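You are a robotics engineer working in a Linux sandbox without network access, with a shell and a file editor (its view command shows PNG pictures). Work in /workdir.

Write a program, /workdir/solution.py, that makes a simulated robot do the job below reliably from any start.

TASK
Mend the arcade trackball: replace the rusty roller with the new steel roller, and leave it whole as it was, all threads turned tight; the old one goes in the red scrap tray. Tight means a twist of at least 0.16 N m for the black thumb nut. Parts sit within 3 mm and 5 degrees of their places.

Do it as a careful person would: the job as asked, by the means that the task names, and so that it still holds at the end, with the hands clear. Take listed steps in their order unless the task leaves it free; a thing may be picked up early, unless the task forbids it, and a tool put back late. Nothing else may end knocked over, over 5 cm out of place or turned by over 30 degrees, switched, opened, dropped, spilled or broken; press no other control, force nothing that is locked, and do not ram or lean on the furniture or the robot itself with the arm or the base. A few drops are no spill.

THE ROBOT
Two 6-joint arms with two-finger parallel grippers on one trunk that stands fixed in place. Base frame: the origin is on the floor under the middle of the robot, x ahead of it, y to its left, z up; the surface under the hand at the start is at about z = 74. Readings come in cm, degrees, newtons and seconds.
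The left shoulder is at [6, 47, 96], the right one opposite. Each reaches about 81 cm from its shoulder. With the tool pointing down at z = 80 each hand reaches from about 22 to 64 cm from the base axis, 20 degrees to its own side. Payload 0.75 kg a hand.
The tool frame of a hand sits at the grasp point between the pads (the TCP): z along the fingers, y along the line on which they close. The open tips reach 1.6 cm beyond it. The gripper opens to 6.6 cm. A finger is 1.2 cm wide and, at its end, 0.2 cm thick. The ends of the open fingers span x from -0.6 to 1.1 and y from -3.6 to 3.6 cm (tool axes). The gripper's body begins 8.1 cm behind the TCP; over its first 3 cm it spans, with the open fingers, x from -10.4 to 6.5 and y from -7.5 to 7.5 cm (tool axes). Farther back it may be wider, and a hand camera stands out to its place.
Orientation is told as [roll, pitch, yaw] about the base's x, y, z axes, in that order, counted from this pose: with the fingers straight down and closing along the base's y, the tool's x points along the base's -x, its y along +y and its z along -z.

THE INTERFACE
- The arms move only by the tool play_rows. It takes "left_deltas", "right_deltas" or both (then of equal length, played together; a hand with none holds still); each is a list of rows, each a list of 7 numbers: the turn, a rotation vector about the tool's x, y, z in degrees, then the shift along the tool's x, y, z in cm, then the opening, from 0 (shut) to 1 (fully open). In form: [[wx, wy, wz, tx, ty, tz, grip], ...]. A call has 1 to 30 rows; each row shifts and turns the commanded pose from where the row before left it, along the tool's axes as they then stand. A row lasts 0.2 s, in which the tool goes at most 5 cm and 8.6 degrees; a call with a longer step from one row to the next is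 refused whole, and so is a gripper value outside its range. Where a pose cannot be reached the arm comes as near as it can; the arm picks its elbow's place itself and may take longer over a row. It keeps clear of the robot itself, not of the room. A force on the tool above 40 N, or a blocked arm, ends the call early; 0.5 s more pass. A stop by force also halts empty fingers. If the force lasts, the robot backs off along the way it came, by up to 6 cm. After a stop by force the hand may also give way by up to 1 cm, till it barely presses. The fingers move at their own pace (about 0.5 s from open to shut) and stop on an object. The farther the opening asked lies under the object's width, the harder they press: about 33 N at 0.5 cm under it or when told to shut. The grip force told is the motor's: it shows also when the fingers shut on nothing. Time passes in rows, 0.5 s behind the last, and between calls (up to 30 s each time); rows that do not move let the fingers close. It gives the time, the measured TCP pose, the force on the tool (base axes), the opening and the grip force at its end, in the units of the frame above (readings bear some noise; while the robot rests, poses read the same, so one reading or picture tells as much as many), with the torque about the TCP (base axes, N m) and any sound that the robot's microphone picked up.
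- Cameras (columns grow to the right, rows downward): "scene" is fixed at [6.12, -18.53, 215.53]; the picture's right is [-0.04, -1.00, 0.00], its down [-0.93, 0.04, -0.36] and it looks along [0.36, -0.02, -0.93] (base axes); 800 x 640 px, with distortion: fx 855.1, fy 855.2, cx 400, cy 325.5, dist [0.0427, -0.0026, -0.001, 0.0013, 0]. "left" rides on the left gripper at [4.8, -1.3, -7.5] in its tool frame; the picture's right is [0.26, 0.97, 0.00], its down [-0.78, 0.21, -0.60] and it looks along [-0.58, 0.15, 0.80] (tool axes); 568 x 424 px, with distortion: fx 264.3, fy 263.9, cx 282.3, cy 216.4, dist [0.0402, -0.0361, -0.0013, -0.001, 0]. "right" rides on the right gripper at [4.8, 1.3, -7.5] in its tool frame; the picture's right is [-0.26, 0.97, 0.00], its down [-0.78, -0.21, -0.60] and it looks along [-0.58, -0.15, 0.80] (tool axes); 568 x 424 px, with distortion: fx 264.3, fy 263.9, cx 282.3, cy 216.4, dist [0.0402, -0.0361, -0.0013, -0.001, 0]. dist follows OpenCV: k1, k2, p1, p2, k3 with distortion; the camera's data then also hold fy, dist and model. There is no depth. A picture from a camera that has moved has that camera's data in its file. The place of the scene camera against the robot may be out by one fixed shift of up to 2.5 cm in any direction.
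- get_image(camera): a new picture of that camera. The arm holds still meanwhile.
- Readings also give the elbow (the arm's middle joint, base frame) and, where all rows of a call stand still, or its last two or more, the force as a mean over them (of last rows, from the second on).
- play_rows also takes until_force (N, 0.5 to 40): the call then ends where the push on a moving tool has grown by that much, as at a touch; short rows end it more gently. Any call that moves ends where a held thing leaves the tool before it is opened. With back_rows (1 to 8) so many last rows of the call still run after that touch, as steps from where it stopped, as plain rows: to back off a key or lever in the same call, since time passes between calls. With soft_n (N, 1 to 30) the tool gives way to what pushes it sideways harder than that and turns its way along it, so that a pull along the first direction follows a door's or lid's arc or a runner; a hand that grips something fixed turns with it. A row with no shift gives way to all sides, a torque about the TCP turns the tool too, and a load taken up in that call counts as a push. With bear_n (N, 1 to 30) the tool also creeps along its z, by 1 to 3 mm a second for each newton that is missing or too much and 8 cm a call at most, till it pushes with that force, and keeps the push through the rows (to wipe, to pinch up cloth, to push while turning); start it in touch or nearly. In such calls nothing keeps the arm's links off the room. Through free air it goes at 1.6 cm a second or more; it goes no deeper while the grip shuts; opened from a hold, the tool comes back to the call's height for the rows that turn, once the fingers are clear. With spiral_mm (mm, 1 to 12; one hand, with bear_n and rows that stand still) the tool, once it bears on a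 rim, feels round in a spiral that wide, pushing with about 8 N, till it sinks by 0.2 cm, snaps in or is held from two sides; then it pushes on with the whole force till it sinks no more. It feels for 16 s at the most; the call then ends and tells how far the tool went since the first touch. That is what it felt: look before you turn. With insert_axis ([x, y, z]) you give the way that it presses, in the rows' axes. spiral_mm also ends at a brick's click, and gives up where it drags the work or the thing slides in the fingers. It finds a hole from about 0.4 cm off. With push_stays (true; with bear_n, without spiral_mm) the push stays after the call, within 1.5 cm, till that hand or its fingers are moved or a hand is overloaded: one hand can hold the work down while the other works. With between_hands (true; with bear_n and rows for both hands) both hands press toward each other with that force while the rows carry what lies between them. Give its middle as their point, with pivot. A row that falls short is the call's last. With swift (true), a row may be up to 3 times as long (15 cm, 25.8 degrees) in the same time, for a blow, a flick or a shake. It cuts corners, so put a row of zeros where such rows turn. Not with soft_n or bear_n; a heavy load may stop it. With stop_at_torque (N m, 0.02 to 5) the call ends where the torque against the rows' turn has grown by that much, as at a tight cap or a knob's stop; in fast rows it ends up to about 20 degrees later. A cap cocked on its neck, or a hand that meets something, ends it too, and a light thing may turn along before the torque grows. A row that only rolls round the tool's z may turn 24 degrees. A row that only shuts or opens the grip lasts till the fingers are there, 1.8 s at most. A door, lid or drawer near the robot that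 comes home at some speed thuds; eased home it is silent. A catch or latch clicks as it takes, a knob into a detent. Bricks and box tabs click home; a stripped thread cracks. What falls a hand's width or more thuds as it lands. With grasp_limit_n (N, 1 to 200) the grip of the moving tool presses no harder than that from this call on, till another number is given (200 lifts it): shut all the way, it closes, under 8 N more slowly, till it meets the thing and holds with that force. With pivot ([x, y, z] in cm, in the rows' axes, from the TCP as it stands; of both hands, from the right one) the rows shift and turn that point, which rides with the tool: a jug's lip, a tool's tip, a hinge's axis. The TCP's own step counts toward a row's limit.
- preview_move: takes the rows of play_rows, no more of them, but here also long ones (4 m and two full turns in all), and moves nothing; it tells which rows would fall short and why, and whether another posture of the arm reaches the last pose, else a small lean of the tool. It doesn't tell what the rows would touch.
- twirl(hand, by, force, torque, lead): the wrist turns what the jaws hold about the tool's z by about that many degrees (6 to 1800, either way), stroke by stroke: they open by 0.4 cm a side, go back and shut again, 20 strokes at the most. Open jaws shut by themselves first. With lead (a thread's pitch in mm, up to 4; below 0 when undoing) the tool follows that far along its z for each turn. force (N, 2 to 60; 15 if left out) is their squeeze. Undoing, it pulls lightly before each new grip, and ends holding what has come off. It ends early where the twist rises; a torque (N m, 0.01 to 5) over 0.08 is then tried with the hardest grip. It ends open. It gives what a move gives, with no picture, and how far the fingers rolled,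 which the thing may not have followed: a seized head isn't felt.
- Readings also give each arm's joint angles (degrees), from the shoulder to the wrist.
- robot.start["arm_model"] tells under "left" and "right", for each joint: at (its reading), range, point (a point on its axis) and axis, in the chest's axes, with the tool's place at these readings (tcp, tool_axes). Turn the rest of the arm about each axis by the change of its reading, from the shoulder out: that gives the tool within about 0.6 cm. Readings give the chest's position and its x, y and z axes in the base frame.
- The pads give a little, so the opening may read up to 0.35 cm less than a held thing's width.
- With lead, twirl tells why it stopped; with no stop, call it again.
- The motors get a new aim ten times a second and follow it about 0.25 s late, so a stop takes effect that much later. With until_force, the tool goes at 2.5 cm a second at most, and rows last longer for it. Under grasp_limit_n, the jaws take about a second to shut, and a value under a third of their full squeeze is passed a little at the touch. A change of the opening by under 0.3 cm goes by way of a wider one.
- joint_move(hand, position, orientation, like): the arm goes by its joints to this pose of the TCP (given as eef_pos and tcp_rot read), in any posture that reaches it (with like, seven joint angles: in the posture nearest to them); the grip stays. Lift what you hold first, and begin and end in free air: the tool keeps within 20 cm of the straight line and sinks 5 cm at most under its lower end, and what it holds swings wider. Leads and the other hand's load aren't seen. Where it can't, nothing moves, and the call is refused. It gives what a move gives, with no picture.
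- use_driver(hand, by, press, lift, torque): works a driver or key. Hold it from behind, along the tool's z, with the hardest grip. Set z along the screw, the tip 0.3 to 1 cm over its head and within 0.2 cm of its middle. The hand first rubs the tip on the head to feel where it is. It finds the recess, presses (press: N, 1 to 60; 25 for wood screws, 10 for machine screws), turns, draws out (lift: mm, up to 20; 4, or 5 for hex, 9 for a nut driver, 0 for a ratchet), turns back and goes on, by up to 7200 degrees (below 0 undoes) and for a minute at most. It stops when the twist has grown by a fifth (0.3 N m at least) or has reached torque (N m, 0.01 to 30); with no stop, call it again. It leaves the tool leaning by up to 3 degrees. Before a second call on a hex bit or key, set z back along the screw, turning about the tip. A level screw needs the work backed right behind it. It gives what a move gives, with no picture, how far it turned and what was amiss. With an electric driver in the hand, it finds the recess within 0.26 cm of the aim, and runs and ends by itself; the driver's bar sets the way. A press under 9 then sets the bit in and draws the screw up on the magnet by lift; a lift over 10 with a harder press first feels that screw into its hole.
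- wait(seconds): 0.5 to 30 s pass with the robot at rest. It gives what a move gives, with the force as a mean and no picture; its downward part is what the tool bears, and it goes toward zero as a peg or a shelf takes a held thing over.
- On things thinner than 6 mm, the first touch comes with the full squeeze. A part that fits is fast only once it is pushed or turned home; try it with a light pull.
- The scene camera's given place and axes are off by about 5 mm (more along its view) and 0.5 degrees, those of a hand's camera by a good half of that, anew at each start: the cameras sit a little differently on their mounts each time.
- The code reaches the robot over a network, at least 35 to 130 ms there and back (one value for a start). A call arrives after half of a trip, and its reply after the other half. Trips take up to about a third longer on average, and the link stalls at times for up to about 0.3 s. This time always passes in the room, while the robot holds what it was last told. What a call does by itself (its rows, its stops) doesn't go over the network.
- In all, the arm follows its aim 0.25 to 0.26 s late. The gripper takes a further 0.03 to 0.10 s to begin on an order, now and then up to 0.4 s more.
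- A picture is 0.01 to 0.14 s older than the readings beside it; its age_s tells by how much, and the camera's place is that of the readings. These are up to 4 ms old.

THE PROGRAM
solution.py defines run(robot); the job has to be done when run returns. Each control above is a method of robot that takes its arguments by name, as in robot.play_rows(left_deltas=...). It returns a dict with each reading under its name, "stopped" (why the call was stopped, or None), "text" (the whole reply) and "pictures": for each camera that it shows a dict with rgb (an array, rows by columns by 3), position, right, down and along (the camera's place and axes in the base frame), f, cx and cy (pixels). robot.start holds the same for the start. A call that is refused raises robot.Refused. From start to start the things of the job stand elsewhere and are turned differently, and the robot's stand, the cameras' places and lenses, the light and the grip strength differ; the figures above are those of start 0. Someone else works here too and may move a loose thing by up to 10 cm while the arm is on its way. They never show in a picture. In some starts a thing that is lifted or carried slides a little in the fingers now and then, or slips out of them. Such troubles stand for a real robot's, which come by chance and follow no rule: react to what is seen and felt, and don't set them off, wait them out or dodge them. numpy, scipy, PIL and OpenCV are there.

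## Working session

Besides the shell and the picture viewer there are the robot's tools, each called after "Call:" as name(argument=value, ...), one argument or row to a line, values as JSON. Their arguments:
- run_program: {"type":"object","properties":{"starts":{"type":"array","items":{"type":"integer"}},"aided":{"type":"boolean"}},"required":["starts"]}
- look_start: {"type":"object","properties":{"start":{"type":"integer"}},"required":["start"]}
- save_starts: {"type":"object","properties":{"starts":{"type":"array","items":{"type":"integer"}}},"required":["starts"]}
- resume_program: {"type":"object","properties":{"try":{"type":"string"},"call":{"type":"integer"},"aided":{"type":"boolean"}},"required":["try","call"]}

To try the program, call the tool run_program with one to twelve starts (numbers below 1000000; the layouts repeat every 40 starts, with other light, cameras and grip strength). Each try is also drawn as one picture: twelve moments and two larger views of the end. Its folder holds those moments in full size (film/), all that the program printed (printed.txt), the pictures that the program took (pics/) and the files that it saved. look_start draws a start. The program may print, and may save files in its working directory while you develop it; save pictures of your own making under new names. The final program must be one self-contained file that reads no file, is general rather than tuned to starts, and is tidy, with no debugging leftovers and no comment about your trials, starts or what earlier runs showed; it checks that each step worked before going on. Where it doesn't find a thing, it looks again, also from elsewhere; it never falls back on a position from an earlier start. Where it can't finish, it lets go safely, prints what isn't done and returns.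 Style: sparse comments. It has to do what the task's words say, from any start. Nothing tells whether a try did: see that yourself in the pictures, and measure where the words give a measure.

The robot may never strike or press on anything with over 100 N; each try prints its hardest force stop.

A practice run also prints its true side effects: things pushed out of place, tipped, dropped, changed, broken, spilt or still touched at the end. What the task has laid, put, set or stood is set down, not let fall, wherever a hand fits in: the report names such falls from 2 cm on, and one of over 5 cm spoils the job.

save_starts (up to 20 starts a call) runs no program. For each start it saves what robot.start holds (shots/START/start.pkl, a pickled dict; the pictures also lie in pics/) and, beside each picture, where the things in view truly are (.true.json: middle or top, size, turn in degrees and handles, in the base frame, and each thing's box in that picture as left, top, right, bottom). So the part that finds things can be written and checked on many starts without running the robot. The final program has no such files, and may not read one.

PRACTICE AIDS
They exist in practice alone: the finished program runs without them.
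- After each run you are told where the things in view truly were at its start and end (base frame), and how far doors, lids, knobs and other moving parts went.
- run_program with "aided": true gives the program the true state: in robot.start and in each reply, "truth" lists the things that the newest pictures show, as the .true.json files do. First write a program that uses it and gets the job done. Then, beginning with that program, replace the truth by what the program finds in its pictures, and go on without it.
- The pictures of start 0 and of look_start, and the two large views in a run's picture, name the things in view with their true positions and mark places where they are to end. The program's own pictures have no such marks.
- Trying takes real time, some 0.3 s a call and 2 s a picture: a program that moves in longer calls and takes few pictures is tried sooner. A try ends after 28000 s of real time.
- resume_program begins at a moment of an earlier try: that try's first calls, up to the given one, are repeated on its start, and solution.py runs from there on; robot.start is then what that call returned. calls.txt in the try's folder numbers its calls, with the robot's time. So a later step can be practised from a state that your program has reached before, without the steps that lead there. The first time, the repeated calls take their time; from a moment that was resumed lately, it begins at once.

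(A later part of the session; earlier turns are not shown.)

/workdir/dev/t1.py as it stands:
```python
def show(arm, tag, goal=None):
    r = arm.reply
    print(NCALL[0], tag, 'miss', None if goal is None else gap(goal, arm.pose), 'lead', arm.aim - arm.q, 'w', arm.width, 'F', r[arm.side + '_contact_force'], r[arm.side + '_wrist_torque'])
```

```bash
cd /workdir && cat dev/mont.py; cat dev/last_open.py; cat dev/mk.py; sed -n 690,790p runs/058_start363/calls.txt | tr '\n' ';'
```

```text
import sys
from PIL import Image, ImageDraw
def mont(files, out, cols=3, scale=1.0):
    ims=[Image.open(f).convert('RGB') for f in files]
    w=int(max(i.width for i in ims)*scale); h=int(max(i.height for i in ims)*scale)
    W=Image.new('RGB',(w*min(cols,len(ims)),h*((len(ims)+cols-1)//cols)))
    for k,(i,f) in enumerate(zip(ims,files)):
        i=i.resize((int(i.width*scale),int(i.height*scale)),Image.LANCZOS)
        ImageDraw.Draw(i).text((3,3),'/'.join(f.split('/')[-3:]),fill=(255,0,255))
        W.paste(i,((k%cols)*w,(k//cols)*h))
    W.save(out)
if __name__=='__main__':
    mont(sys.argv[3:], '/workdir/pics/m.png', int(sys.argv[1]), float(sys.argv[2]))
"""for unaided runs: the last look into the open housing, and the last look at the closed one"""
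exec(open('/workdir/dev/o.py').read())
import os
ims = []
for run in sum([sorted(glob.glob(f'/workdir/runs/{a}*')) for a in sys.argv[1:]], []):
    fs = sorted((f for f in glob.glob(run + '/pics/*_right.png')), key=lambda f: int(os.path.basename(f).split('_')[0]))
    rows = []
    for f in fs:
        rgb = cv2.imread(f)[..., ::-1]; v = View(dict(json.load(open(f[:-3] + 'json')), rgb=rgb))
        y = [(c, a) for c, a in v.blobs('yellow', 1500) if sample(v.tones[0], c[None])[0] > 0]
        if not y: continue
        c, a = y[0]; r = np.sqrt(a / np.pi)
        orange = sum(ar for p, ar in v.blobs('orange', 200) if 1.3 * r < norm(p - c) < 3 * r)
        rows.append((f, c, r, v.T[2, 3], orange))
    opened = [x for x in rows if x[4] < 150 and 40 < x[2] < 62 and abs(x[1][0] - 284) < 60 and x[1][1] > 110]
    for f, c, r, *_ in [opened[-2], opened[-1]]:
        im = cv2.imread(f); h = int(min(r * 3.3, 170)); c = np.clip(c, h, np.array(im.shape[1::-1]) - h).astype(int)
        im = cv2.resize(im[c[1] - h:c[1] + h, c[0] - h:c[0] + h], (330, 330), interpolation=cv2.INTER_CUBIC)
        cv2.putText(im, run[-3:] + ' ' + os.path.basename(f)[:4], (3, 14), 0, .5, (255, 0, 255)); ims.append(im)
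tile(ims, 4)
import sys, glob, pickle, base64
main = sys.argv[1]
s = ''.join(open(f).read() for f in sorted(glob.glob('src/[a-z]_*.py'))) + open('dev/dbg.py').read() + open('dev/t1.py').read() + open('dev/hooks.py').read()
if len(sys.argv) > 2:
    L = pickle.load(open(sorted(glob.glob(f'runs/{sys.argv[2]}*/log.pkl'), key=len)[0], 'rb'))
    st = dict(arms=L['arms'], model=L['start']['arm_model'], extra=L.get('extra'))
    s += f"\nimport base64\nSTATE = pickle.loads(base64.b64decode({base64.b64encode(pickle.dumps(st))!r}))\n"
    s += '''
def resume(robot):
    robot.start.setdefault('arm_model', STATE['model'])
    arms = Arm(robot, 'right'), Arm(robot, 'left')
    for a in arms:
        for k, v in STATE['arms'][a.side].items(): setattr(a, k, v)
        a.opening = 0 if robot.start[a.side + '_grasp_force'] > 3 else a.width
    return arms
'''
open('solution.py', 'w').write(s + open(f'dev/{main}.py').read())
690 1115.7 s play_rows;691 1116.9 s play_rows;692 1118.2 s play_rows;693 1119.4 s play_rows;694 1120.6 s play_rows;695 1121.8 s play_rows;696 1123.0 s play_rows;697 1124.2 s play_rows;698 1125.3 s play_rows;699 1125.4 s get_image;700 1126.7 s play_rows;701 1128.5 s play_rows;702 1129.7 s play_rows;703 1130.9 s play_rows;704 1132.1 s play_rows;705 1133.3 s play_rows;706 1134.5 s play_rows;707 1135.8 s play_rows;708 1137.0 s play_rows;709 1138.2 s play_rows;710 1139.6 s play_rows;711 1141.2 s play_rows;712 1147.9 s play_rows;713 1148.9 s play_rows;714 1149.9 s play_rows;715 1150.0 s get_image;716 1151.6 s play_rows;717 1152.8 s play_rows;718 1154.0 s play_rows;719 1155.2 s play_rows;720 1156.5 s play_rows;721 1157.7 s play_rows;722 1158.9 s play_rows;723 1160.1 s play_rows;724 1161.3 s play_rows;725 1162.3 s play_rows;726 1162.4 s get_image;727 1166.7 s play_rows;728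 1167.7 s play_rows;729 1167.8 s get_image;730 1169.9 s play_rows;731 1171.2 s play_rows;732 1172.2 s play_rows;733 1172.2 s get_image;734 1173.6 s play_rows;735 1174.8 s play_rows;736 1177.1 s play_rows;737 1178.5 s play_rows;738 1180.3 s play_rows;739 1182.1 s play_rows;740 1183.1 s play_rows;741 1183.2 s get_image;742 1186.5 s play_rows;743 1187.5 s play_rows;744 1187.5 s get_image;745 1191.0 s play_rows;746 1192.0 s play_rows;747 1192.1 s get_image;748 1197.0 s play_rows;749 1198.0 s play_rows;750 1198.1 s get_image;751 1202.2 s play_rows;752 1203.2 s play_rows;753 1203.3 s get_image;754 1205.5 s play_rows;755 1206.5 s play_rows;756 1206.6 s get_image;757 1209.3 s play_rows;758 1210.3 s play_rows;759 1210.4 s get_image;760 1213.3 s play_rows;761 1214.3 s play_rows;762 1214.4 s get_image;763 1217.2 s play_rows;764 1218.2 s play_rows;765 1218.3 s get_image;766 1221.2 s play_rows;767 1222.2 s play_rows;768 1222.3 s get_image;769 1227.0 s play_rows;770 1228.0 s play_rows;771 1228.1 s get_image;772 1231.4 s play_rows;773 1232.4 s play_rows;774 1232.5 s get_image;775 1236.0 s play_rows;776 1237.0 s play_rows;777 1237.0 s get_image;778 1242.2 s play_rows;779 1243.2 s play_rows;780 1243.3 s get_image;781 1246.6 s play_rows;782 1247.6 s play_rows;783 1247.7 s get_image;784 1251.1 s play_rows;785 1252.2 s play_rows;786 1252.3 s get_image;787 1259.2 s play_rows;788 1260.2 s play_rows;789 1260.4 s get_image;790 1263.6 s play_rows;
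```

```bash
cd /workdir && sed -n 586,886p solution.py
```

```text
# ---------------------------------------------------------------- arms

JOINTS = [0, 1, 3, 4, 5, 6]
TOUCH = 7
# The hand must stay ahead of, or above, this edge of the room that the robot's stand needs.
STAND_FRONT, STAND_TOP = 25, 91
SLACK = np.array([0.08, 1.2, 0.22, 0, 0, 0])
# Spread of the unknowns between readings and truth: joint zeros, the arm's foot, the tool.
ERROR_SPREAD = np.array([1, 1, 1, 3, 3, 3, 0.3, 0.3, 2, 3, 3, 3, 0.25, 0.25, 0.25, 0.07, 0.07, 0.12])


class Arm:
    """One arm, calibrated by its own camera and driven with its joints' friction made up for."""

    def __init__(self, robot, side):
        self.robot, self.side = robot, side
        model, start = robot.start['arm_model'][side], robot.start
        chest = frame(start['chest position'], turn(turn_of(np.array(start['chest axes']).T)))
        self.axes = np.array([unit(chest[:3, :3] @ model['axis'][j]) for j in JOINTS])
        self.points = apply(chest, np.array(model['point'])[JOINTS])
        self.zero, self.limits = np.array(model['at'])[JOINTS], np.array(model['range'])[JOINTS]
        self.tool = chest @ frame(model['tcp'], turn(turn_of(np.array(model['tool_axes']).T)))
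        shoulder, elbow, wrist = self.points[[1, 2, 4]]
        self.span = norm(elbow - shoulder) + norm(wrist - elbow)
        self.hand_length = norm(self.tool[:3, 3] - wrist)
        self.base, self.errors, self.mount = HOME, np.zeros(len(ERROR_SPREAD)), CAMERA_MOUNT[side]
        self.opening, self.load, self.hold = FULL_OPENING, None, None
        self.take(start)
        self.aim, self.goal, self.play = self.q, self.q, np.zeros(6)

    def chain(self, q):
        """Tool pose and Jacobian in the base frame."""
        T, axes, points = HOME, [], []
        for axis, point, angle in zip(self.axes, self.points, q - self.zero):
            axes.append(T[:3, :3] @ axis)
            points.append(apply(T, point))
            R = turn(axis * angle)
            T = T @ frame(point - R @ point, R)
        T = T @ self.tool
        return T, np.r_[np.transpose(axes), np.radians(np.cross(axes, T[:3, 3] - points)).T]

    def solve(self, goal, q, damping=1e-5):
        for _ in range(12):
            T, J = self.chain(q)
            step = np.linalg.solve(J.T @ J + damping * np.eye(6), J.T @ gap(goal, T))
            q = q + step * min(1, 15 / max(np.abs(step).max(), 1e-9))
            if np.abs(step).max() < 0.005:
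                break
        return q

    def pose_of(self, q, errors=None):
        errors = self.errors if errors is None else errors
        return twist(errors[6:12]) @ self.base @ self.chain(q + errors[:6])[0] @ twist(errors[12:])

    def joints_for(self, pose, q):
        return self.solve(inv(self.foot) @ pose @ inv(twist(self.errors[12:])), q + self.errors[:6]) - self.errors[:6]

    @property
    def foot(self):
        return twist(self.errors[6:12]) @ self.base

    @property
    def pose(self):
        return self.pose_of(self.q)

    @property
    def shoulder(self):
        return apply(self.foot, self.points[1])

    def bearing(self, point):
        return heading(point - self.shoulder)

    def wrist(self, pose):
        return pose[..., :3, 3] - pose[..., :3, 2] * self.hand_length

    def spare_reach(self, pose):
        """How much farther the wrist could go; low down, the shoulder meets its stop before the arm is straight."""
        way = self.wrist(pose) - self.shoulder
        return self.span - norm(way, axis=-1) - 0.18 * np.maximum(2 - way[..., 2], 0)

    def clears_stand(self, points, margin=0):
        points = apply(inv(self.foot), points)
        return (points[..., 0] > STAND_FRONT + margin) | (points[..., 2] > STAND_TOP)

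    def attitude(self, pose):
        """The tool's lean (a rotation vector) and its roll away from the arm's plane."""
        lean = swing(-Z, pose[:3, 2])
        return lean, wrap(heading(-turn(-lean) @ pose[:3, 0]) - self.bearing(self.wrist(pose)))

    def strain(self, poses):
        """How awkward each of an array of tool poses is; infinite if it is out of reach."""
        spare = self.spare_reach(poses)
        lean = np.degrees(np.arccos(np.clip(-poses[..., 2, 2], -1, 1)))
        roll = np.abs(wrap(heading(-poses[..., :3, 0]) - self.bearing(self.wrist(poses))))
        strain = lean + lean ** 2 / 50 + roll / 40 + 25 * np.maximum(2.2 - spare, 0)
        within = (spare > 1) & (spare < self.span - 24) & (roll < 160) & self.clears_stand(poses[..., :3, 3])
        return np.where(within, strain, np.inf)

    def take(self, reply):
        side = self.side
        R = Rotation.from_euler('xyz', reply[side + '_tcp_rot'], degrees=True).as_matrix() @ FINGERS_DOWN
        q = np.array(reply[side + '_joint angles'], float)[JOINTS]
        T, J = self.chain(q)
        trust = np.array([1, 1, 1, 50, 50, 50])
        miss = gap(frame(reply[side + '_eef_pos'], R), T)
        self.q = q + np.linalg.solve(J.T * trust @ J + 0.3 * np.eye(6), J.T @ (trust * miss))
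        self.width, self.reply = reply[side + '_width'], reply
        self.support, self.torque = reply[side + '_contact_force'][2], reply[side + '_wrist_torque'][2]

    def slack(self, q):
        """Half the range over which each joint's aim can move while friction holds the joint."""
        slack = SLACK.copy()
        slack[1] *= np.interp(norm((self.wrist(self.chain(q)[0]) - self.points[1])[:2]), (20, 60), (0.6, 1))
        return slack

    def drive(self, path, rest=1, touching=False, **options):
        """Takes the joints through a list of angles."""
        aimed, rows = self.chain(self.aim)[0], []
        grip = float(np.clip(self.opening / FULL_OPENING, 0, 1))
        if not np.all(np.abs(np.diff([self.goal, *path], axis=0)) < 30):
            raise Stuck(f'the {self.side} arm has no smooth way to its goal')
        for goal in path:
            slack = self.slack(goal)
            play = np.clip(self.play + 12 * (goal - self.goal), -slack, slack)
            self.aim, self.goal, self.play = self.aim + goal - self.goal + play - self.play, goal, play
            step = inv(aimed) @ self.chain(self.aim)[0]
            aimed, spin, shift = aimed @ step, turn_of(step[:3, :3]), step[:3, 3]
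            parts = int(max(norm(spin) / 8.5, norm(shift) / 4.9)) + 1
            rows += [[*(spin / parts).tolist(), *(turn(-spin * k / parts) @ shift / parts).tolist(), grip]
                     for k in range(parts)]
        rows += [[0.0] * 6 + [grip]] * rest
        for first in range(0, len(rows), 30):
            self.take(self.robot.play_rows(**{self.side + '_deltas': rows[first:first + 30]}, **options))
            if self.reply['stopped'] or 'out of reach' in self.reply['text']:
                self.aim, self.goal, self.play = self.q, self.q, np.zeros(6)
                self.check_load()
                raise Mishap(f"the {self.side} arm stopped short: {self.reply['stopped'] or 'out of reach'}")
            self.check_load()
        if not touching:
            slack = self.slack(self.goal)
            self.play = np.clip(self.play + 3 * (self.q - self.goal) * (np.abs(self.play) < slack), -slack, slack)
            self.goal = self.q

    def check_load(self):
        thing = self.load
        if thing:
            thing.pose = self.pose @ self.hold
            if self.width < thing.width - 0.6 or 'left the tool' in str(self.reply['stopped']):
                self.load = None
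                raise Mishap(f'the {thing.name} slipped out of the fingers')

    def fine_joints_for(self, pose, q):
        """Like joints_for, but the sticky shoulder stays and the hand tips a little about its jaws instead."""
        def miss(q):
            off = inv(pose) @ self.pose_of(q)
            return np.r_[turn_of(off[:3, :3]) * [0.04, 0.015, 0.04], apply(off, PINCH) - PINCH]

        free = np.delete(np.eye(6), 1, axis=0)
        for _ in range(3):
            now = miss(q)
            J = np.transpose([miss(q + e) - now for e in free * 0.01]) / 0.01
            q = q - np.linalg.lstsq(J, now, rcond=None)[0] @ free
        return q

    def follow(self, poses, fine=False, **options):
        path = [self.goal]
        for pose in poses:
            path.append((self.fine_joints_for if fine else self.joints_for)(pose, path[-1]))
        return self.drive(path[1:], **options)

    def drawn_in(self, pose, spare):
        inward = unit((self.shoulder - self.wrist(pose)) * [1, 1, 0])
        return frame(inward * max(0.0, 1.1 * (spare - self.spare_reach(pose)))) @ pose

    def line(self, start, goal, pace=2.5):
        """Poses on the way to a goal, turning the wrist the way round that its joint allows."""
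        (lean0, roll0), (lean1, roll1) = self.attitude(start), self.attitude(goal)
        yaw0 = self.bearing(self.wrist(start)) + roll0
        yaw1 = yaw0 + roll1 - roll0 + wrap(self.bearing(self.wrist(goal)) - self.bearing(self.wrist(start)))
        way = goal[:3, 3] - start[:3, 3]
        count = int(max(norm(way) / pace, np.hypot(yaw1 - yaw0, norm(lean1 - lean0)) / 7)) + 1
        poses = []
        for share in np.arange(1, count + 1) / count:
            R = turn(lean0 + (lean1 - lean0) * share) @ hand_axes(yaw0 + (yaw1 - yaw0) * share)
            poses.append(self.drawn_in(frame(start[:3, 3] + way * share, R), 0.7))
        return poses

    def move(self, *goals, pace=2.5, **options):
        poses = [self.pose_of(self.goal)]
        for goal in goals:
            poses += self.line(poses[-1], goal, pace)
        return self.follow(poses[1:], **options)

    def settle(self, goal, within=0.06, tries=8, fine=False):
        """Creeps to a nearby goal, unless something bears the hand."""
        for _ in range(tries):
            near = norm((apply(goal, PINCH) - apply(self.pose, PINCH)) * [1, 1, 0.5]) < within
            aligned = fine or norm(gap(goal, self.pose)[:3]) < 1.2 + 4 * within
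            if near and aligned or self.support > TOUCH:
                break
            q = self.joints_for(goal, self.q)
            if fine or abs(q - self.q)[1] < 0.9:
                q = self.q + 0.7 * (self.fine_joints_for(goal, self.q) - self.q)
            # The controller ignores tiny steps unless a wiggle of the wrist goes with them.
            self.drive([q + [0, 0, 0, 0, 0, 1.5], q])

    def go(self, goal, within, pace, tries=8):
        self.move(goal, pace=pace)
        self.settle(goal, within, tries)

    def grip(self, opening, **options):
        self.opening = opening
        self.drive([], rest=3, touching=True, **options)
        return self.width

    def look(self):
        self.drive([], rest=2, touching=True)
        view = View(self.robot.get_image(camera=self.side)['pictures'][self.side])
        view.q, view.width = self.q, self.width
        return self.place_camera(view)

    def place_camera(self, view):
        view.T = self.pose_of(view.q) @ self.mount
        view.blind[:] = 0
        for corners, side in itertools.product((FINGER, KNUCKLE), (-1, 1)):
            pixels = view.project((corners + Y * view.width / 2) * [1, side, 1], self.mount)
            cv2.fillConvexPoly(view.blind, cv2.convexHull(np.clip(pixels, -9999, 9999).astype(np.int32)), 1)
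        view.blind = cv2.dilate(view.blind, np.ones((7, 7), np.uint8))
        return view

    def viewpoint(self, point, distance, yaw, pitch=0.0):
        """A pose from which the camera has a point just ahead of the fingertips, leaning if it must."""
        local = self.mount[:3, 3] + unit(np.array([2.2, 0, 1.6]) - self.mount[:3, 3]) * distance
        outward = np.cross(unit((point - self.shoulder) * [1, 1, 0]), Z)
        for lean in range(0, 42, 2):
            pose = hand_at(point, turn(outward * lean) @ hand_axes(yaw, pitch), local)
            if self.spare_reach(pose) > 1.5:
                break
        return self.drawn_in(pose, 1.5)

    def fit_mount(self, views):
        """Finds how the camera sits on the hand from the outline of the open fingers."""
        nominal, view = CAMERA_MOUNT[self.side], views[0]
        light = np.mean([np.log(np.minimum(v.smooth.max(2), 150) + 25) for v in views], axis=0)
        points, ahead, sides = [], [], []
        for side in (-1, 1):
            for a, b, shares in ((ROOT_BACK, TIP_BACK, np.linspace(0.15, 0.95, 24)),
                                 (TIP_BACK, TIP_FRONT, np.linspace(0.25, 0.75, 6)),
                                 (TIP_OUTER, ROOT_OUTER, np.linspace(0.06, 0.6, 16))):
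                for share in shares:
                    points.append((a + (b - a) * share + Y * view.width / 2) * [1, side, 1])
                    ahead.append(points[-1] + (b - a) * [0.01, 0.01 * side, 0.01])
                    sides.append([side, -side])
        x = np.zeros(6)
        for reach in (24, 16, 10, 6, 4, 3):
            pixels = view.project(points, nominal @ twist(x))
            along = view.project(ahead, nominal @ twist(x)) - pixels
            normals = along[:, ::-1] * sides / norm(along, axis=1)[:, None]
            steps = np.arange(-reach - 1, reach + 1.1, 0.25)
            profile = sample(light, pixels[:, None] + normals[:, None] * steps[:, None])
            found = pixels + normals * steps[4:-4][(profile[:, 8:] - profile[:, :-8]).argmax(1)][:, None]
            x = robust_fit(lambda x: 2 * ((view.project(points, nominal @ twist(x)) - found) * normals).sum(1),
                           x, np.array([0.3, 0.3, 0.3, 0.25, 0.25, 0.4]), reach / 1.5)
        self.mount = nominal @ twist(x)

    def fit_to_marks(self, marks):
        """Fits the arm's errors to (view, point, pixel) sightings."""
        def residuals(errors):
            return np.concatenate([view.project(point, self.pose_of(view.q, errors) @ self.mount) - pixel
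                                   for view, point, pixel in marks]) * 4

        for scale in (400, 60, 16):
            self.errors = robust_fit(residuals, self.errors, ERROR_SPREAD * max(1, scale / 16), scale)

    def fit_to_edges(self, views, things, board):
        """Fits the arm's errors and the board's place to the edges seen. Gives the share of them that fits."""
        def bodies(x):
            return [*[(thing.shapes, thing.pose) for thing in things],
                    (board.shapes, board.pose @ flat((*x[-2:], 0), x[-3]))]

        def residuals(x):
            cameras, poses = [self.pose_of(view.q, x[:-3]) @ self.mount for view in views], bodies(x)
            return np.hstack([((views[v].project(apply(poses[b][1], points), cameras[v]) - pixels) * normals).sum(1)
                              for v, b, (points, pixels, normals, _) in matches])

        x = np.r_[self.errors, 0, 0, 0]
        for reach in (10, 7, 5, 3, 2):
            matches = [(v, b, self.place_camera(view).edges(shapes, T, reach, bodies(x)))
                       for v, view in enumerate(views) for b, (shapes, T) in enumerate(bodies(x))]
            x = robust_fit(residuals, x, np.r_[ERROR_SPREAD / 2, 0.5, 0.5, 0.5], reach / 2, steps=2)
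            self.errors = x[:-3]
        share = (np.abs(residuals(x)) < 1.5).sum() / max(sum(match[2][3] for match in matches), 1)
        board.pose = bodies(x)[-1][1]
        for view in views:
            self.place_camera(view)
        return share


# ---------------------------------------------------------------- the bench
```

```bash
cd /workdir && sed -n 172,365p solution.py
```

```text
# ---------------------------------------------------------------- the hand and the things

FULL_OPENING, FULL_GRIP = 6.6, 200
PINCH = np.array([0.3, 0, 1.25])
# Corners of the finger on the tool's +y side, with y counted from its pad.
TIP_FRONT, TIP_BACK = np.array([0.872, 0.012, 1.629]), np.array([-0.079, 0.003, 1.61])
TIP_OUTER = np.array([0.872, 0.246, 1.629])
ROOT_BACK, ROOT_OUTER = np.array([-2.489, 0.672, -5.0]), np.array([1.918, 2.412, -3.5])
FINGER = np.array([TIP_FRONT, TIP_BACK, TIP_OUTER, ROOT_OUTER, (-3.1, 0.8, -6.5), (1.9, 0.5, -3.5),
                   (2, 4.5, -6), (-3.1, 4.5, -6.5)])
KNUCKLE = np.array([(x, y, z) for x, z in ((1.9, -3.4), (2.6, -3.9), (3.0, -4.8), (2.6, -7.5), (-1, -7.5))
                    for y in (0.45, 2.9)] + [(1.5, 4.5, -7.5)])
FINGER_SKIN = np.array([(x, y, 1.62 - 5.12 * share) for share in (0, 0.1, 0.2, 0.3, 0.42, 0.55, 0.7, 0.85, 1, 1.15, 1.3)
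                        for y, front in ((0, 1.5), (0.12 + 1.1 * share, 1.3), (0.24 + 2.17 * share, 1.05))
                        for x in np.linspace(-0.08 - 1.92 * share, 0.87 + front * share, int(2.5 + 4 * share))])
HAND_BODY = np.array([*itertools.product((-3.3, 0, 3.3), np.linspace(-8, 8, 9), (-7.6, -11)),
                      *itertools.product((-11, -8.5, -6), (-3, 0, 3), (-9.5, -15)),
                      *itertools.product((5, 7), (-3, -1, 1, 3), (-6.6, -9.5))])
CAMERA_MOUNT = {'left': twist([-31.163, -23.965, 72.438, 4.82, -1.28, -7.46]),
                'right': twist([-25.679, -33.357, 100.808, 4.82, 1.28, -7.36])}
# How far a fit may turn a thing about x, y, z and shift it along them.
SLIDING = (0.01, 0.01, 3, 0.5, 0.5, 0.001)
TUMBLING = (3, 3, 6, 0.5, 0.5, 0.3)
PINCHED = (0.5, 3, 0.5, 0.4, 0.08, 0.04)


def hand_points(opening):
    finger = FINGER_SKIN + Y * opening / 2
    return np.vstack([finger, finger * [1, -1, 1], HAND_BODY])


def hand_axes(yaw, pitch=0.0):
    """Tool axes; a positive pitch swings the fingers out along `yaw`."""
    return turn(Z * yaw) @ turn(Y * -pitch) @ FINGERS_DOWN


def hand_at(point, R, local=PINCH):
    """The tool pose with axes R that has the tool's point `local` at `point`."""
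    return frame(np.asarray(point, float) - R @ local, R)


def spins(axis, angles):
    return np.array([frame(R=turn(axis * angle)) for angle in sorted(angles, key=abs)])


def circle(radius, z, count=12):
    return [turn(Z * 360 * k / count) @ X * radius + Z * z for k in range(count)]


def border(xs, ys, z):
    corners = np.array([(xs[0], ys[0], z), (xs[1], ys[0], z), (xs[1], ys[1], z), (xs[0], ys[1], z)], float)
    return np.linspace(corners, np.roll(corners, 1, axis=0), 5, endpoint=False).reshape(-1, 3)


class Thing:
    """Something on the bench, described in its own frame.

    resting: its pose on level ground; perches: how much higher it may be caught on something;
    deck: the height at which it bears other things; freedom: how it can be displaced;
    signs: colours expected at points, by which it is spotted;
    grasps: tool poses that hold it, each with a penalty; spins: turns that leave it the same;
    errand: the poses from and to which it is being moved.
    """
    pose = deck = None
    errand = ()
    resting = HOME
    freedom = SLIDING
    yaws = perches = (0,)
    spins = HOME[None]

    def surface(self, spacing=1.0):
        return np.vstack([shape.surface(spacing) for shape in self.shapes])

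    def shun(self, hold):
        """Puts a penalty on the grasps that pinch where this hold does."""
        self.grasps = [(tool, penalty + 20 * (norm(apply(hold @ tool, PINCH) - PINCH) < 0.3))
                       for tool, penalty in self.grasps]

    def distance_from(self, pose):
        """How far it sticks out of the space that it would fill at a pose."""
        return max(shape.distance(apply(inv(pose) @ self.pose, shape.surface())).max() for shape in self.shapes)


class Board(Thing):
    name = 'work board'
    thickness = 0.8
    shapes = [box('blue', (-15, 15), (-40, 40), (-thickness, 0))]
    signs = [('blue', border((-14.3, 14.3), (-39.3, 39.3), 0)), ('not blue', border((-16, 16), (-41, 41), 0))]
    yaws = range(-90, 90)


class Tray(Thing):
    name = 'scrap tray'
    deck = 0.4
    shapes = [box('red', (-4.98, 4.98), (-5.98, 5.98), (0, 2.45), solid=False), *walls((-5, 5), (-6, 6), 2.5)]
    signs = [('red', border((-4.3, 4.3), (-5.3, 5.3), 2.3)), ('not red', border((-6, 6), (-7, 7), 1.5))]
    yaws = range(-90, 90, 10)


class Ring(Thing):
    name = 'ball rest'
    seat = flat((0, 0, 3.1))
    shapes = [post('dark', 0, 0, 2.05, (0, 0.8))]
    signs = [('dark', circle(1.78, 0.5)), ('not dark', circle(0.7, 0.4)), ('blue', circle(2.9, 0.4))]


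class Housing(Thing):
    name = 'housing'
    deck = 0.4
    ball_seat, cover_seat = flat((0, 0, 4.8)), flat((0, 0, 6.5))
    roller_seats = flat((-2.5, -1.5, 2.3), -90), flat((1.5, 2.5, 2.3))
    forks = [box(None, *apply(seat, [(x - 0.2, -y, -1.9), (x + 0.2, y, z)]).T) for seat in roller_seats
             for x, y, z in ((-2.8, 0.45, 0.4), (-2.25, 1.1, 0.7), (2.25, 1.1, 0.7), (3.5, 0.45, 0.4))]
    shapes = [box('black', (-5.5, 7.2), (-5.5, 5.5), (0.4, 3.8), solid=False), *walls((-5.5, 7.2), (-5.5, 5.5), 3.8),
              post(None, 5.6, 0, 0.7, (0.4, 6.2)), post(None, 5.6, 0, 0.3, (6.2, 7.1)), *forks,
              post(None, 1.75, -1.75, 0.7, (0.4, 3)),
              *[post(None, x, y, 0.35, (0, 4.6)) for x in (-4.85, 6.55) for y in (-4.85, 4.85)]]
    signs = [('dark', border((-5.35, 7.05), (-5.35, 5.35), 3.3)), ('dark', [(5.6, 0, 5)]),
             ('not dark', border((-6.5, 8.2), (-6.5, 6.5), 3.3))]
    yaws = range(-88, 89, 4)
    width, opening = 0.3, 1.6
    grasps = [(hand_at((-5.35, 0, 3.2), hand_axes(yaw, pitch)), 0) for yaw in (-90, 90) for pitch in range(-20, 21, 4)]


class Cover(Thing):
    name = 'cover'
    deck, freedom = 0, TUMBLING
    nut_seat = flat((5.6, 0, 0.7))
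    bars = [box('orange', (-0.95, 2.55), (3.75 * side, 4.65 * side), (0, 1.48)) for side in (-1, 1)]
    shapes = [box('cream', (-5.5, 7.2), (-5.5, 5.5), (-2.7, 0)), *bars]
    signs = [*[('orange', [(x, y, 3.8) for x in (-0.6, 0.8, 2.2)]) for y in (-4.2, 4.2)],
             ('cream', border((-5, 6.7), (-5, 5), 2.7)), ('not cream', circle(1.9, 2.7))]
    resting, perches = flat((0, 0, 2.7)), (0, 1.8, 3.6)
    yaws = range(-88, 89, 4)
    width, opening = 0.9, 2.4
    grasps = [(hand_at((0.8, y, 0.65), hand_axes(yaw, pitch)), 0)
              for y in (-4.2, 4.2) for yaw in (0, 180) for pitch in range(-30, 31, 2)]


class Ball(Thing):
    name = 'ball'
    freedom = TUMBLING
    shapes = [Shape('yellowish', (0, 0, 0), [2.86] * 3, 'xyz')]
    signs = [('yellow', circle(2.3, 2.86)), ('not yellow', circle(4, 2.86))]
    resting, perches = flat((0, 0, 2.86)), (0, 1.8)
    width, opening = 5.6, FULL_OPENING
    grasps = [(hand_at((0, 0, 0), hand_axes(0, pitch), PINCH - Z * 0.3), 0) for pitch in range(0, 45, 2)]
    spins = spins(Z, range(0, 360, 10))


class Nut(Thing):
    name = 'thumb nut'
    freedom = TUMBLING
    shapes = [post(None, 0, 0, 1.27, (-0.7, 0.68)), post('grey', 0, 0, 1.278, (0.69, 0.7), solid=False),
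              post('dark', 0, 0, 0.32, (0.69, 0.7), solid=False)]
    signs = [('grey', circle(0.85, 1.3)), ('not grey', circle(2.5, 1.3))] * 2
    resting = flat((0, 0, 0.7))
    width, opening = 2.45, 3.6
    grasps = [(hand_at((0, 0, 0.1), hand_axes(0, pitch)), 0) for pitch in range(0, 37)]
    spins = spins(Z, range(0, 360, 4))


class Roller(Thing):
    """Its x axis points to the toothed wheel, which the hand's camera should face."""
    freedom = TUMBLING
    resting, perches = frame((0, 0, 0.88), turn(Y * -5.2)), (0, 1.1, 2.3)
    yaws = range(0, 360, 8)
    width, opening = 1.3, 2.2
    grasps = [(hand_at((x, 0, 0), hand_axes(yaw, pitch), PINCH - Z * deeper), 8 * abs(x) - 10 * deeper + 8 - yaw / 30)
              for x in np.arange(-1.5, 1.1, 0.5) for yaw in (0, 180)
              for pitch in range(-35, 36, 5) for deeper in (0, 0.2)]
    wheel = shaft('dark', 1.17, (2.83, 3.03))
    spins = spins(X, range(-36, 37, 3))

    def __init__(self, name, colour):
        self.name = name
        self.shapes = [shaft(colour, 0.68, (-2, 2)), shaft('steel', 0.5, (-2.5, -2)), shaft(None, 0.5, (2, 2.5)),
                       self.wheel]
        self.grasps = [(tool, penalty) for tool, penalty in self.grasps
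                       if self.wheel.distance(apply(tool, hand_points(self.width))).min() > 0.25]
        self.signs = [*[(colour, [(x * side, 0, 1) for x in np.linspace(0, 1.8, 5)]) for side in (-1, 1)],
                      *[('dark', [(2.92, y * side, 1.2) for y in (0.55, 0.8)]) for side in (-1, 1)],
                      ('not ' + colour, [(x, y, 0.8) for x in (-1, 0, 1, 2, 3.8) for y in (-1.5, 1.5)] + [(4, 0, 0.8)]),
                      ('not dark', [(x, y, 0.8) for x in (1, 2, 3.8) for y in (-1.7, 1.7)] + [(4.2, 0, 0.8)])]


TRACKBALL_SIGNS = [('yellow', circle(1.2, 7.2)), ('grey', [(5.6, 0, 7.8) + point for point in circle(0.7, 0)]),
                   ('orange', [(x, y, 7.6) for x in (-0.3, 0.8, 1.9) for y in (-4.2, 4.2)]),
                   ('cream', [(x, y, 6.5) for x in (-4.3, 6.2) for y in (-3.8, 3.8)])]


# ---------------------------------------------------------------- pictures
```

```bash
cd /workdir && P=runs/058_start363/pics; python3 dev/mont.py 3 0.85 $P/740_right.png $P/743_right.png $P/746_right.png $P/758_right.png $P/775_right.png $P/786_right.png $P/789_right.png $P/793_right.png $P/801_right.png $P/804_right.png $P/808_right.png $P/814_right.png
```

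```text
(no output)
```

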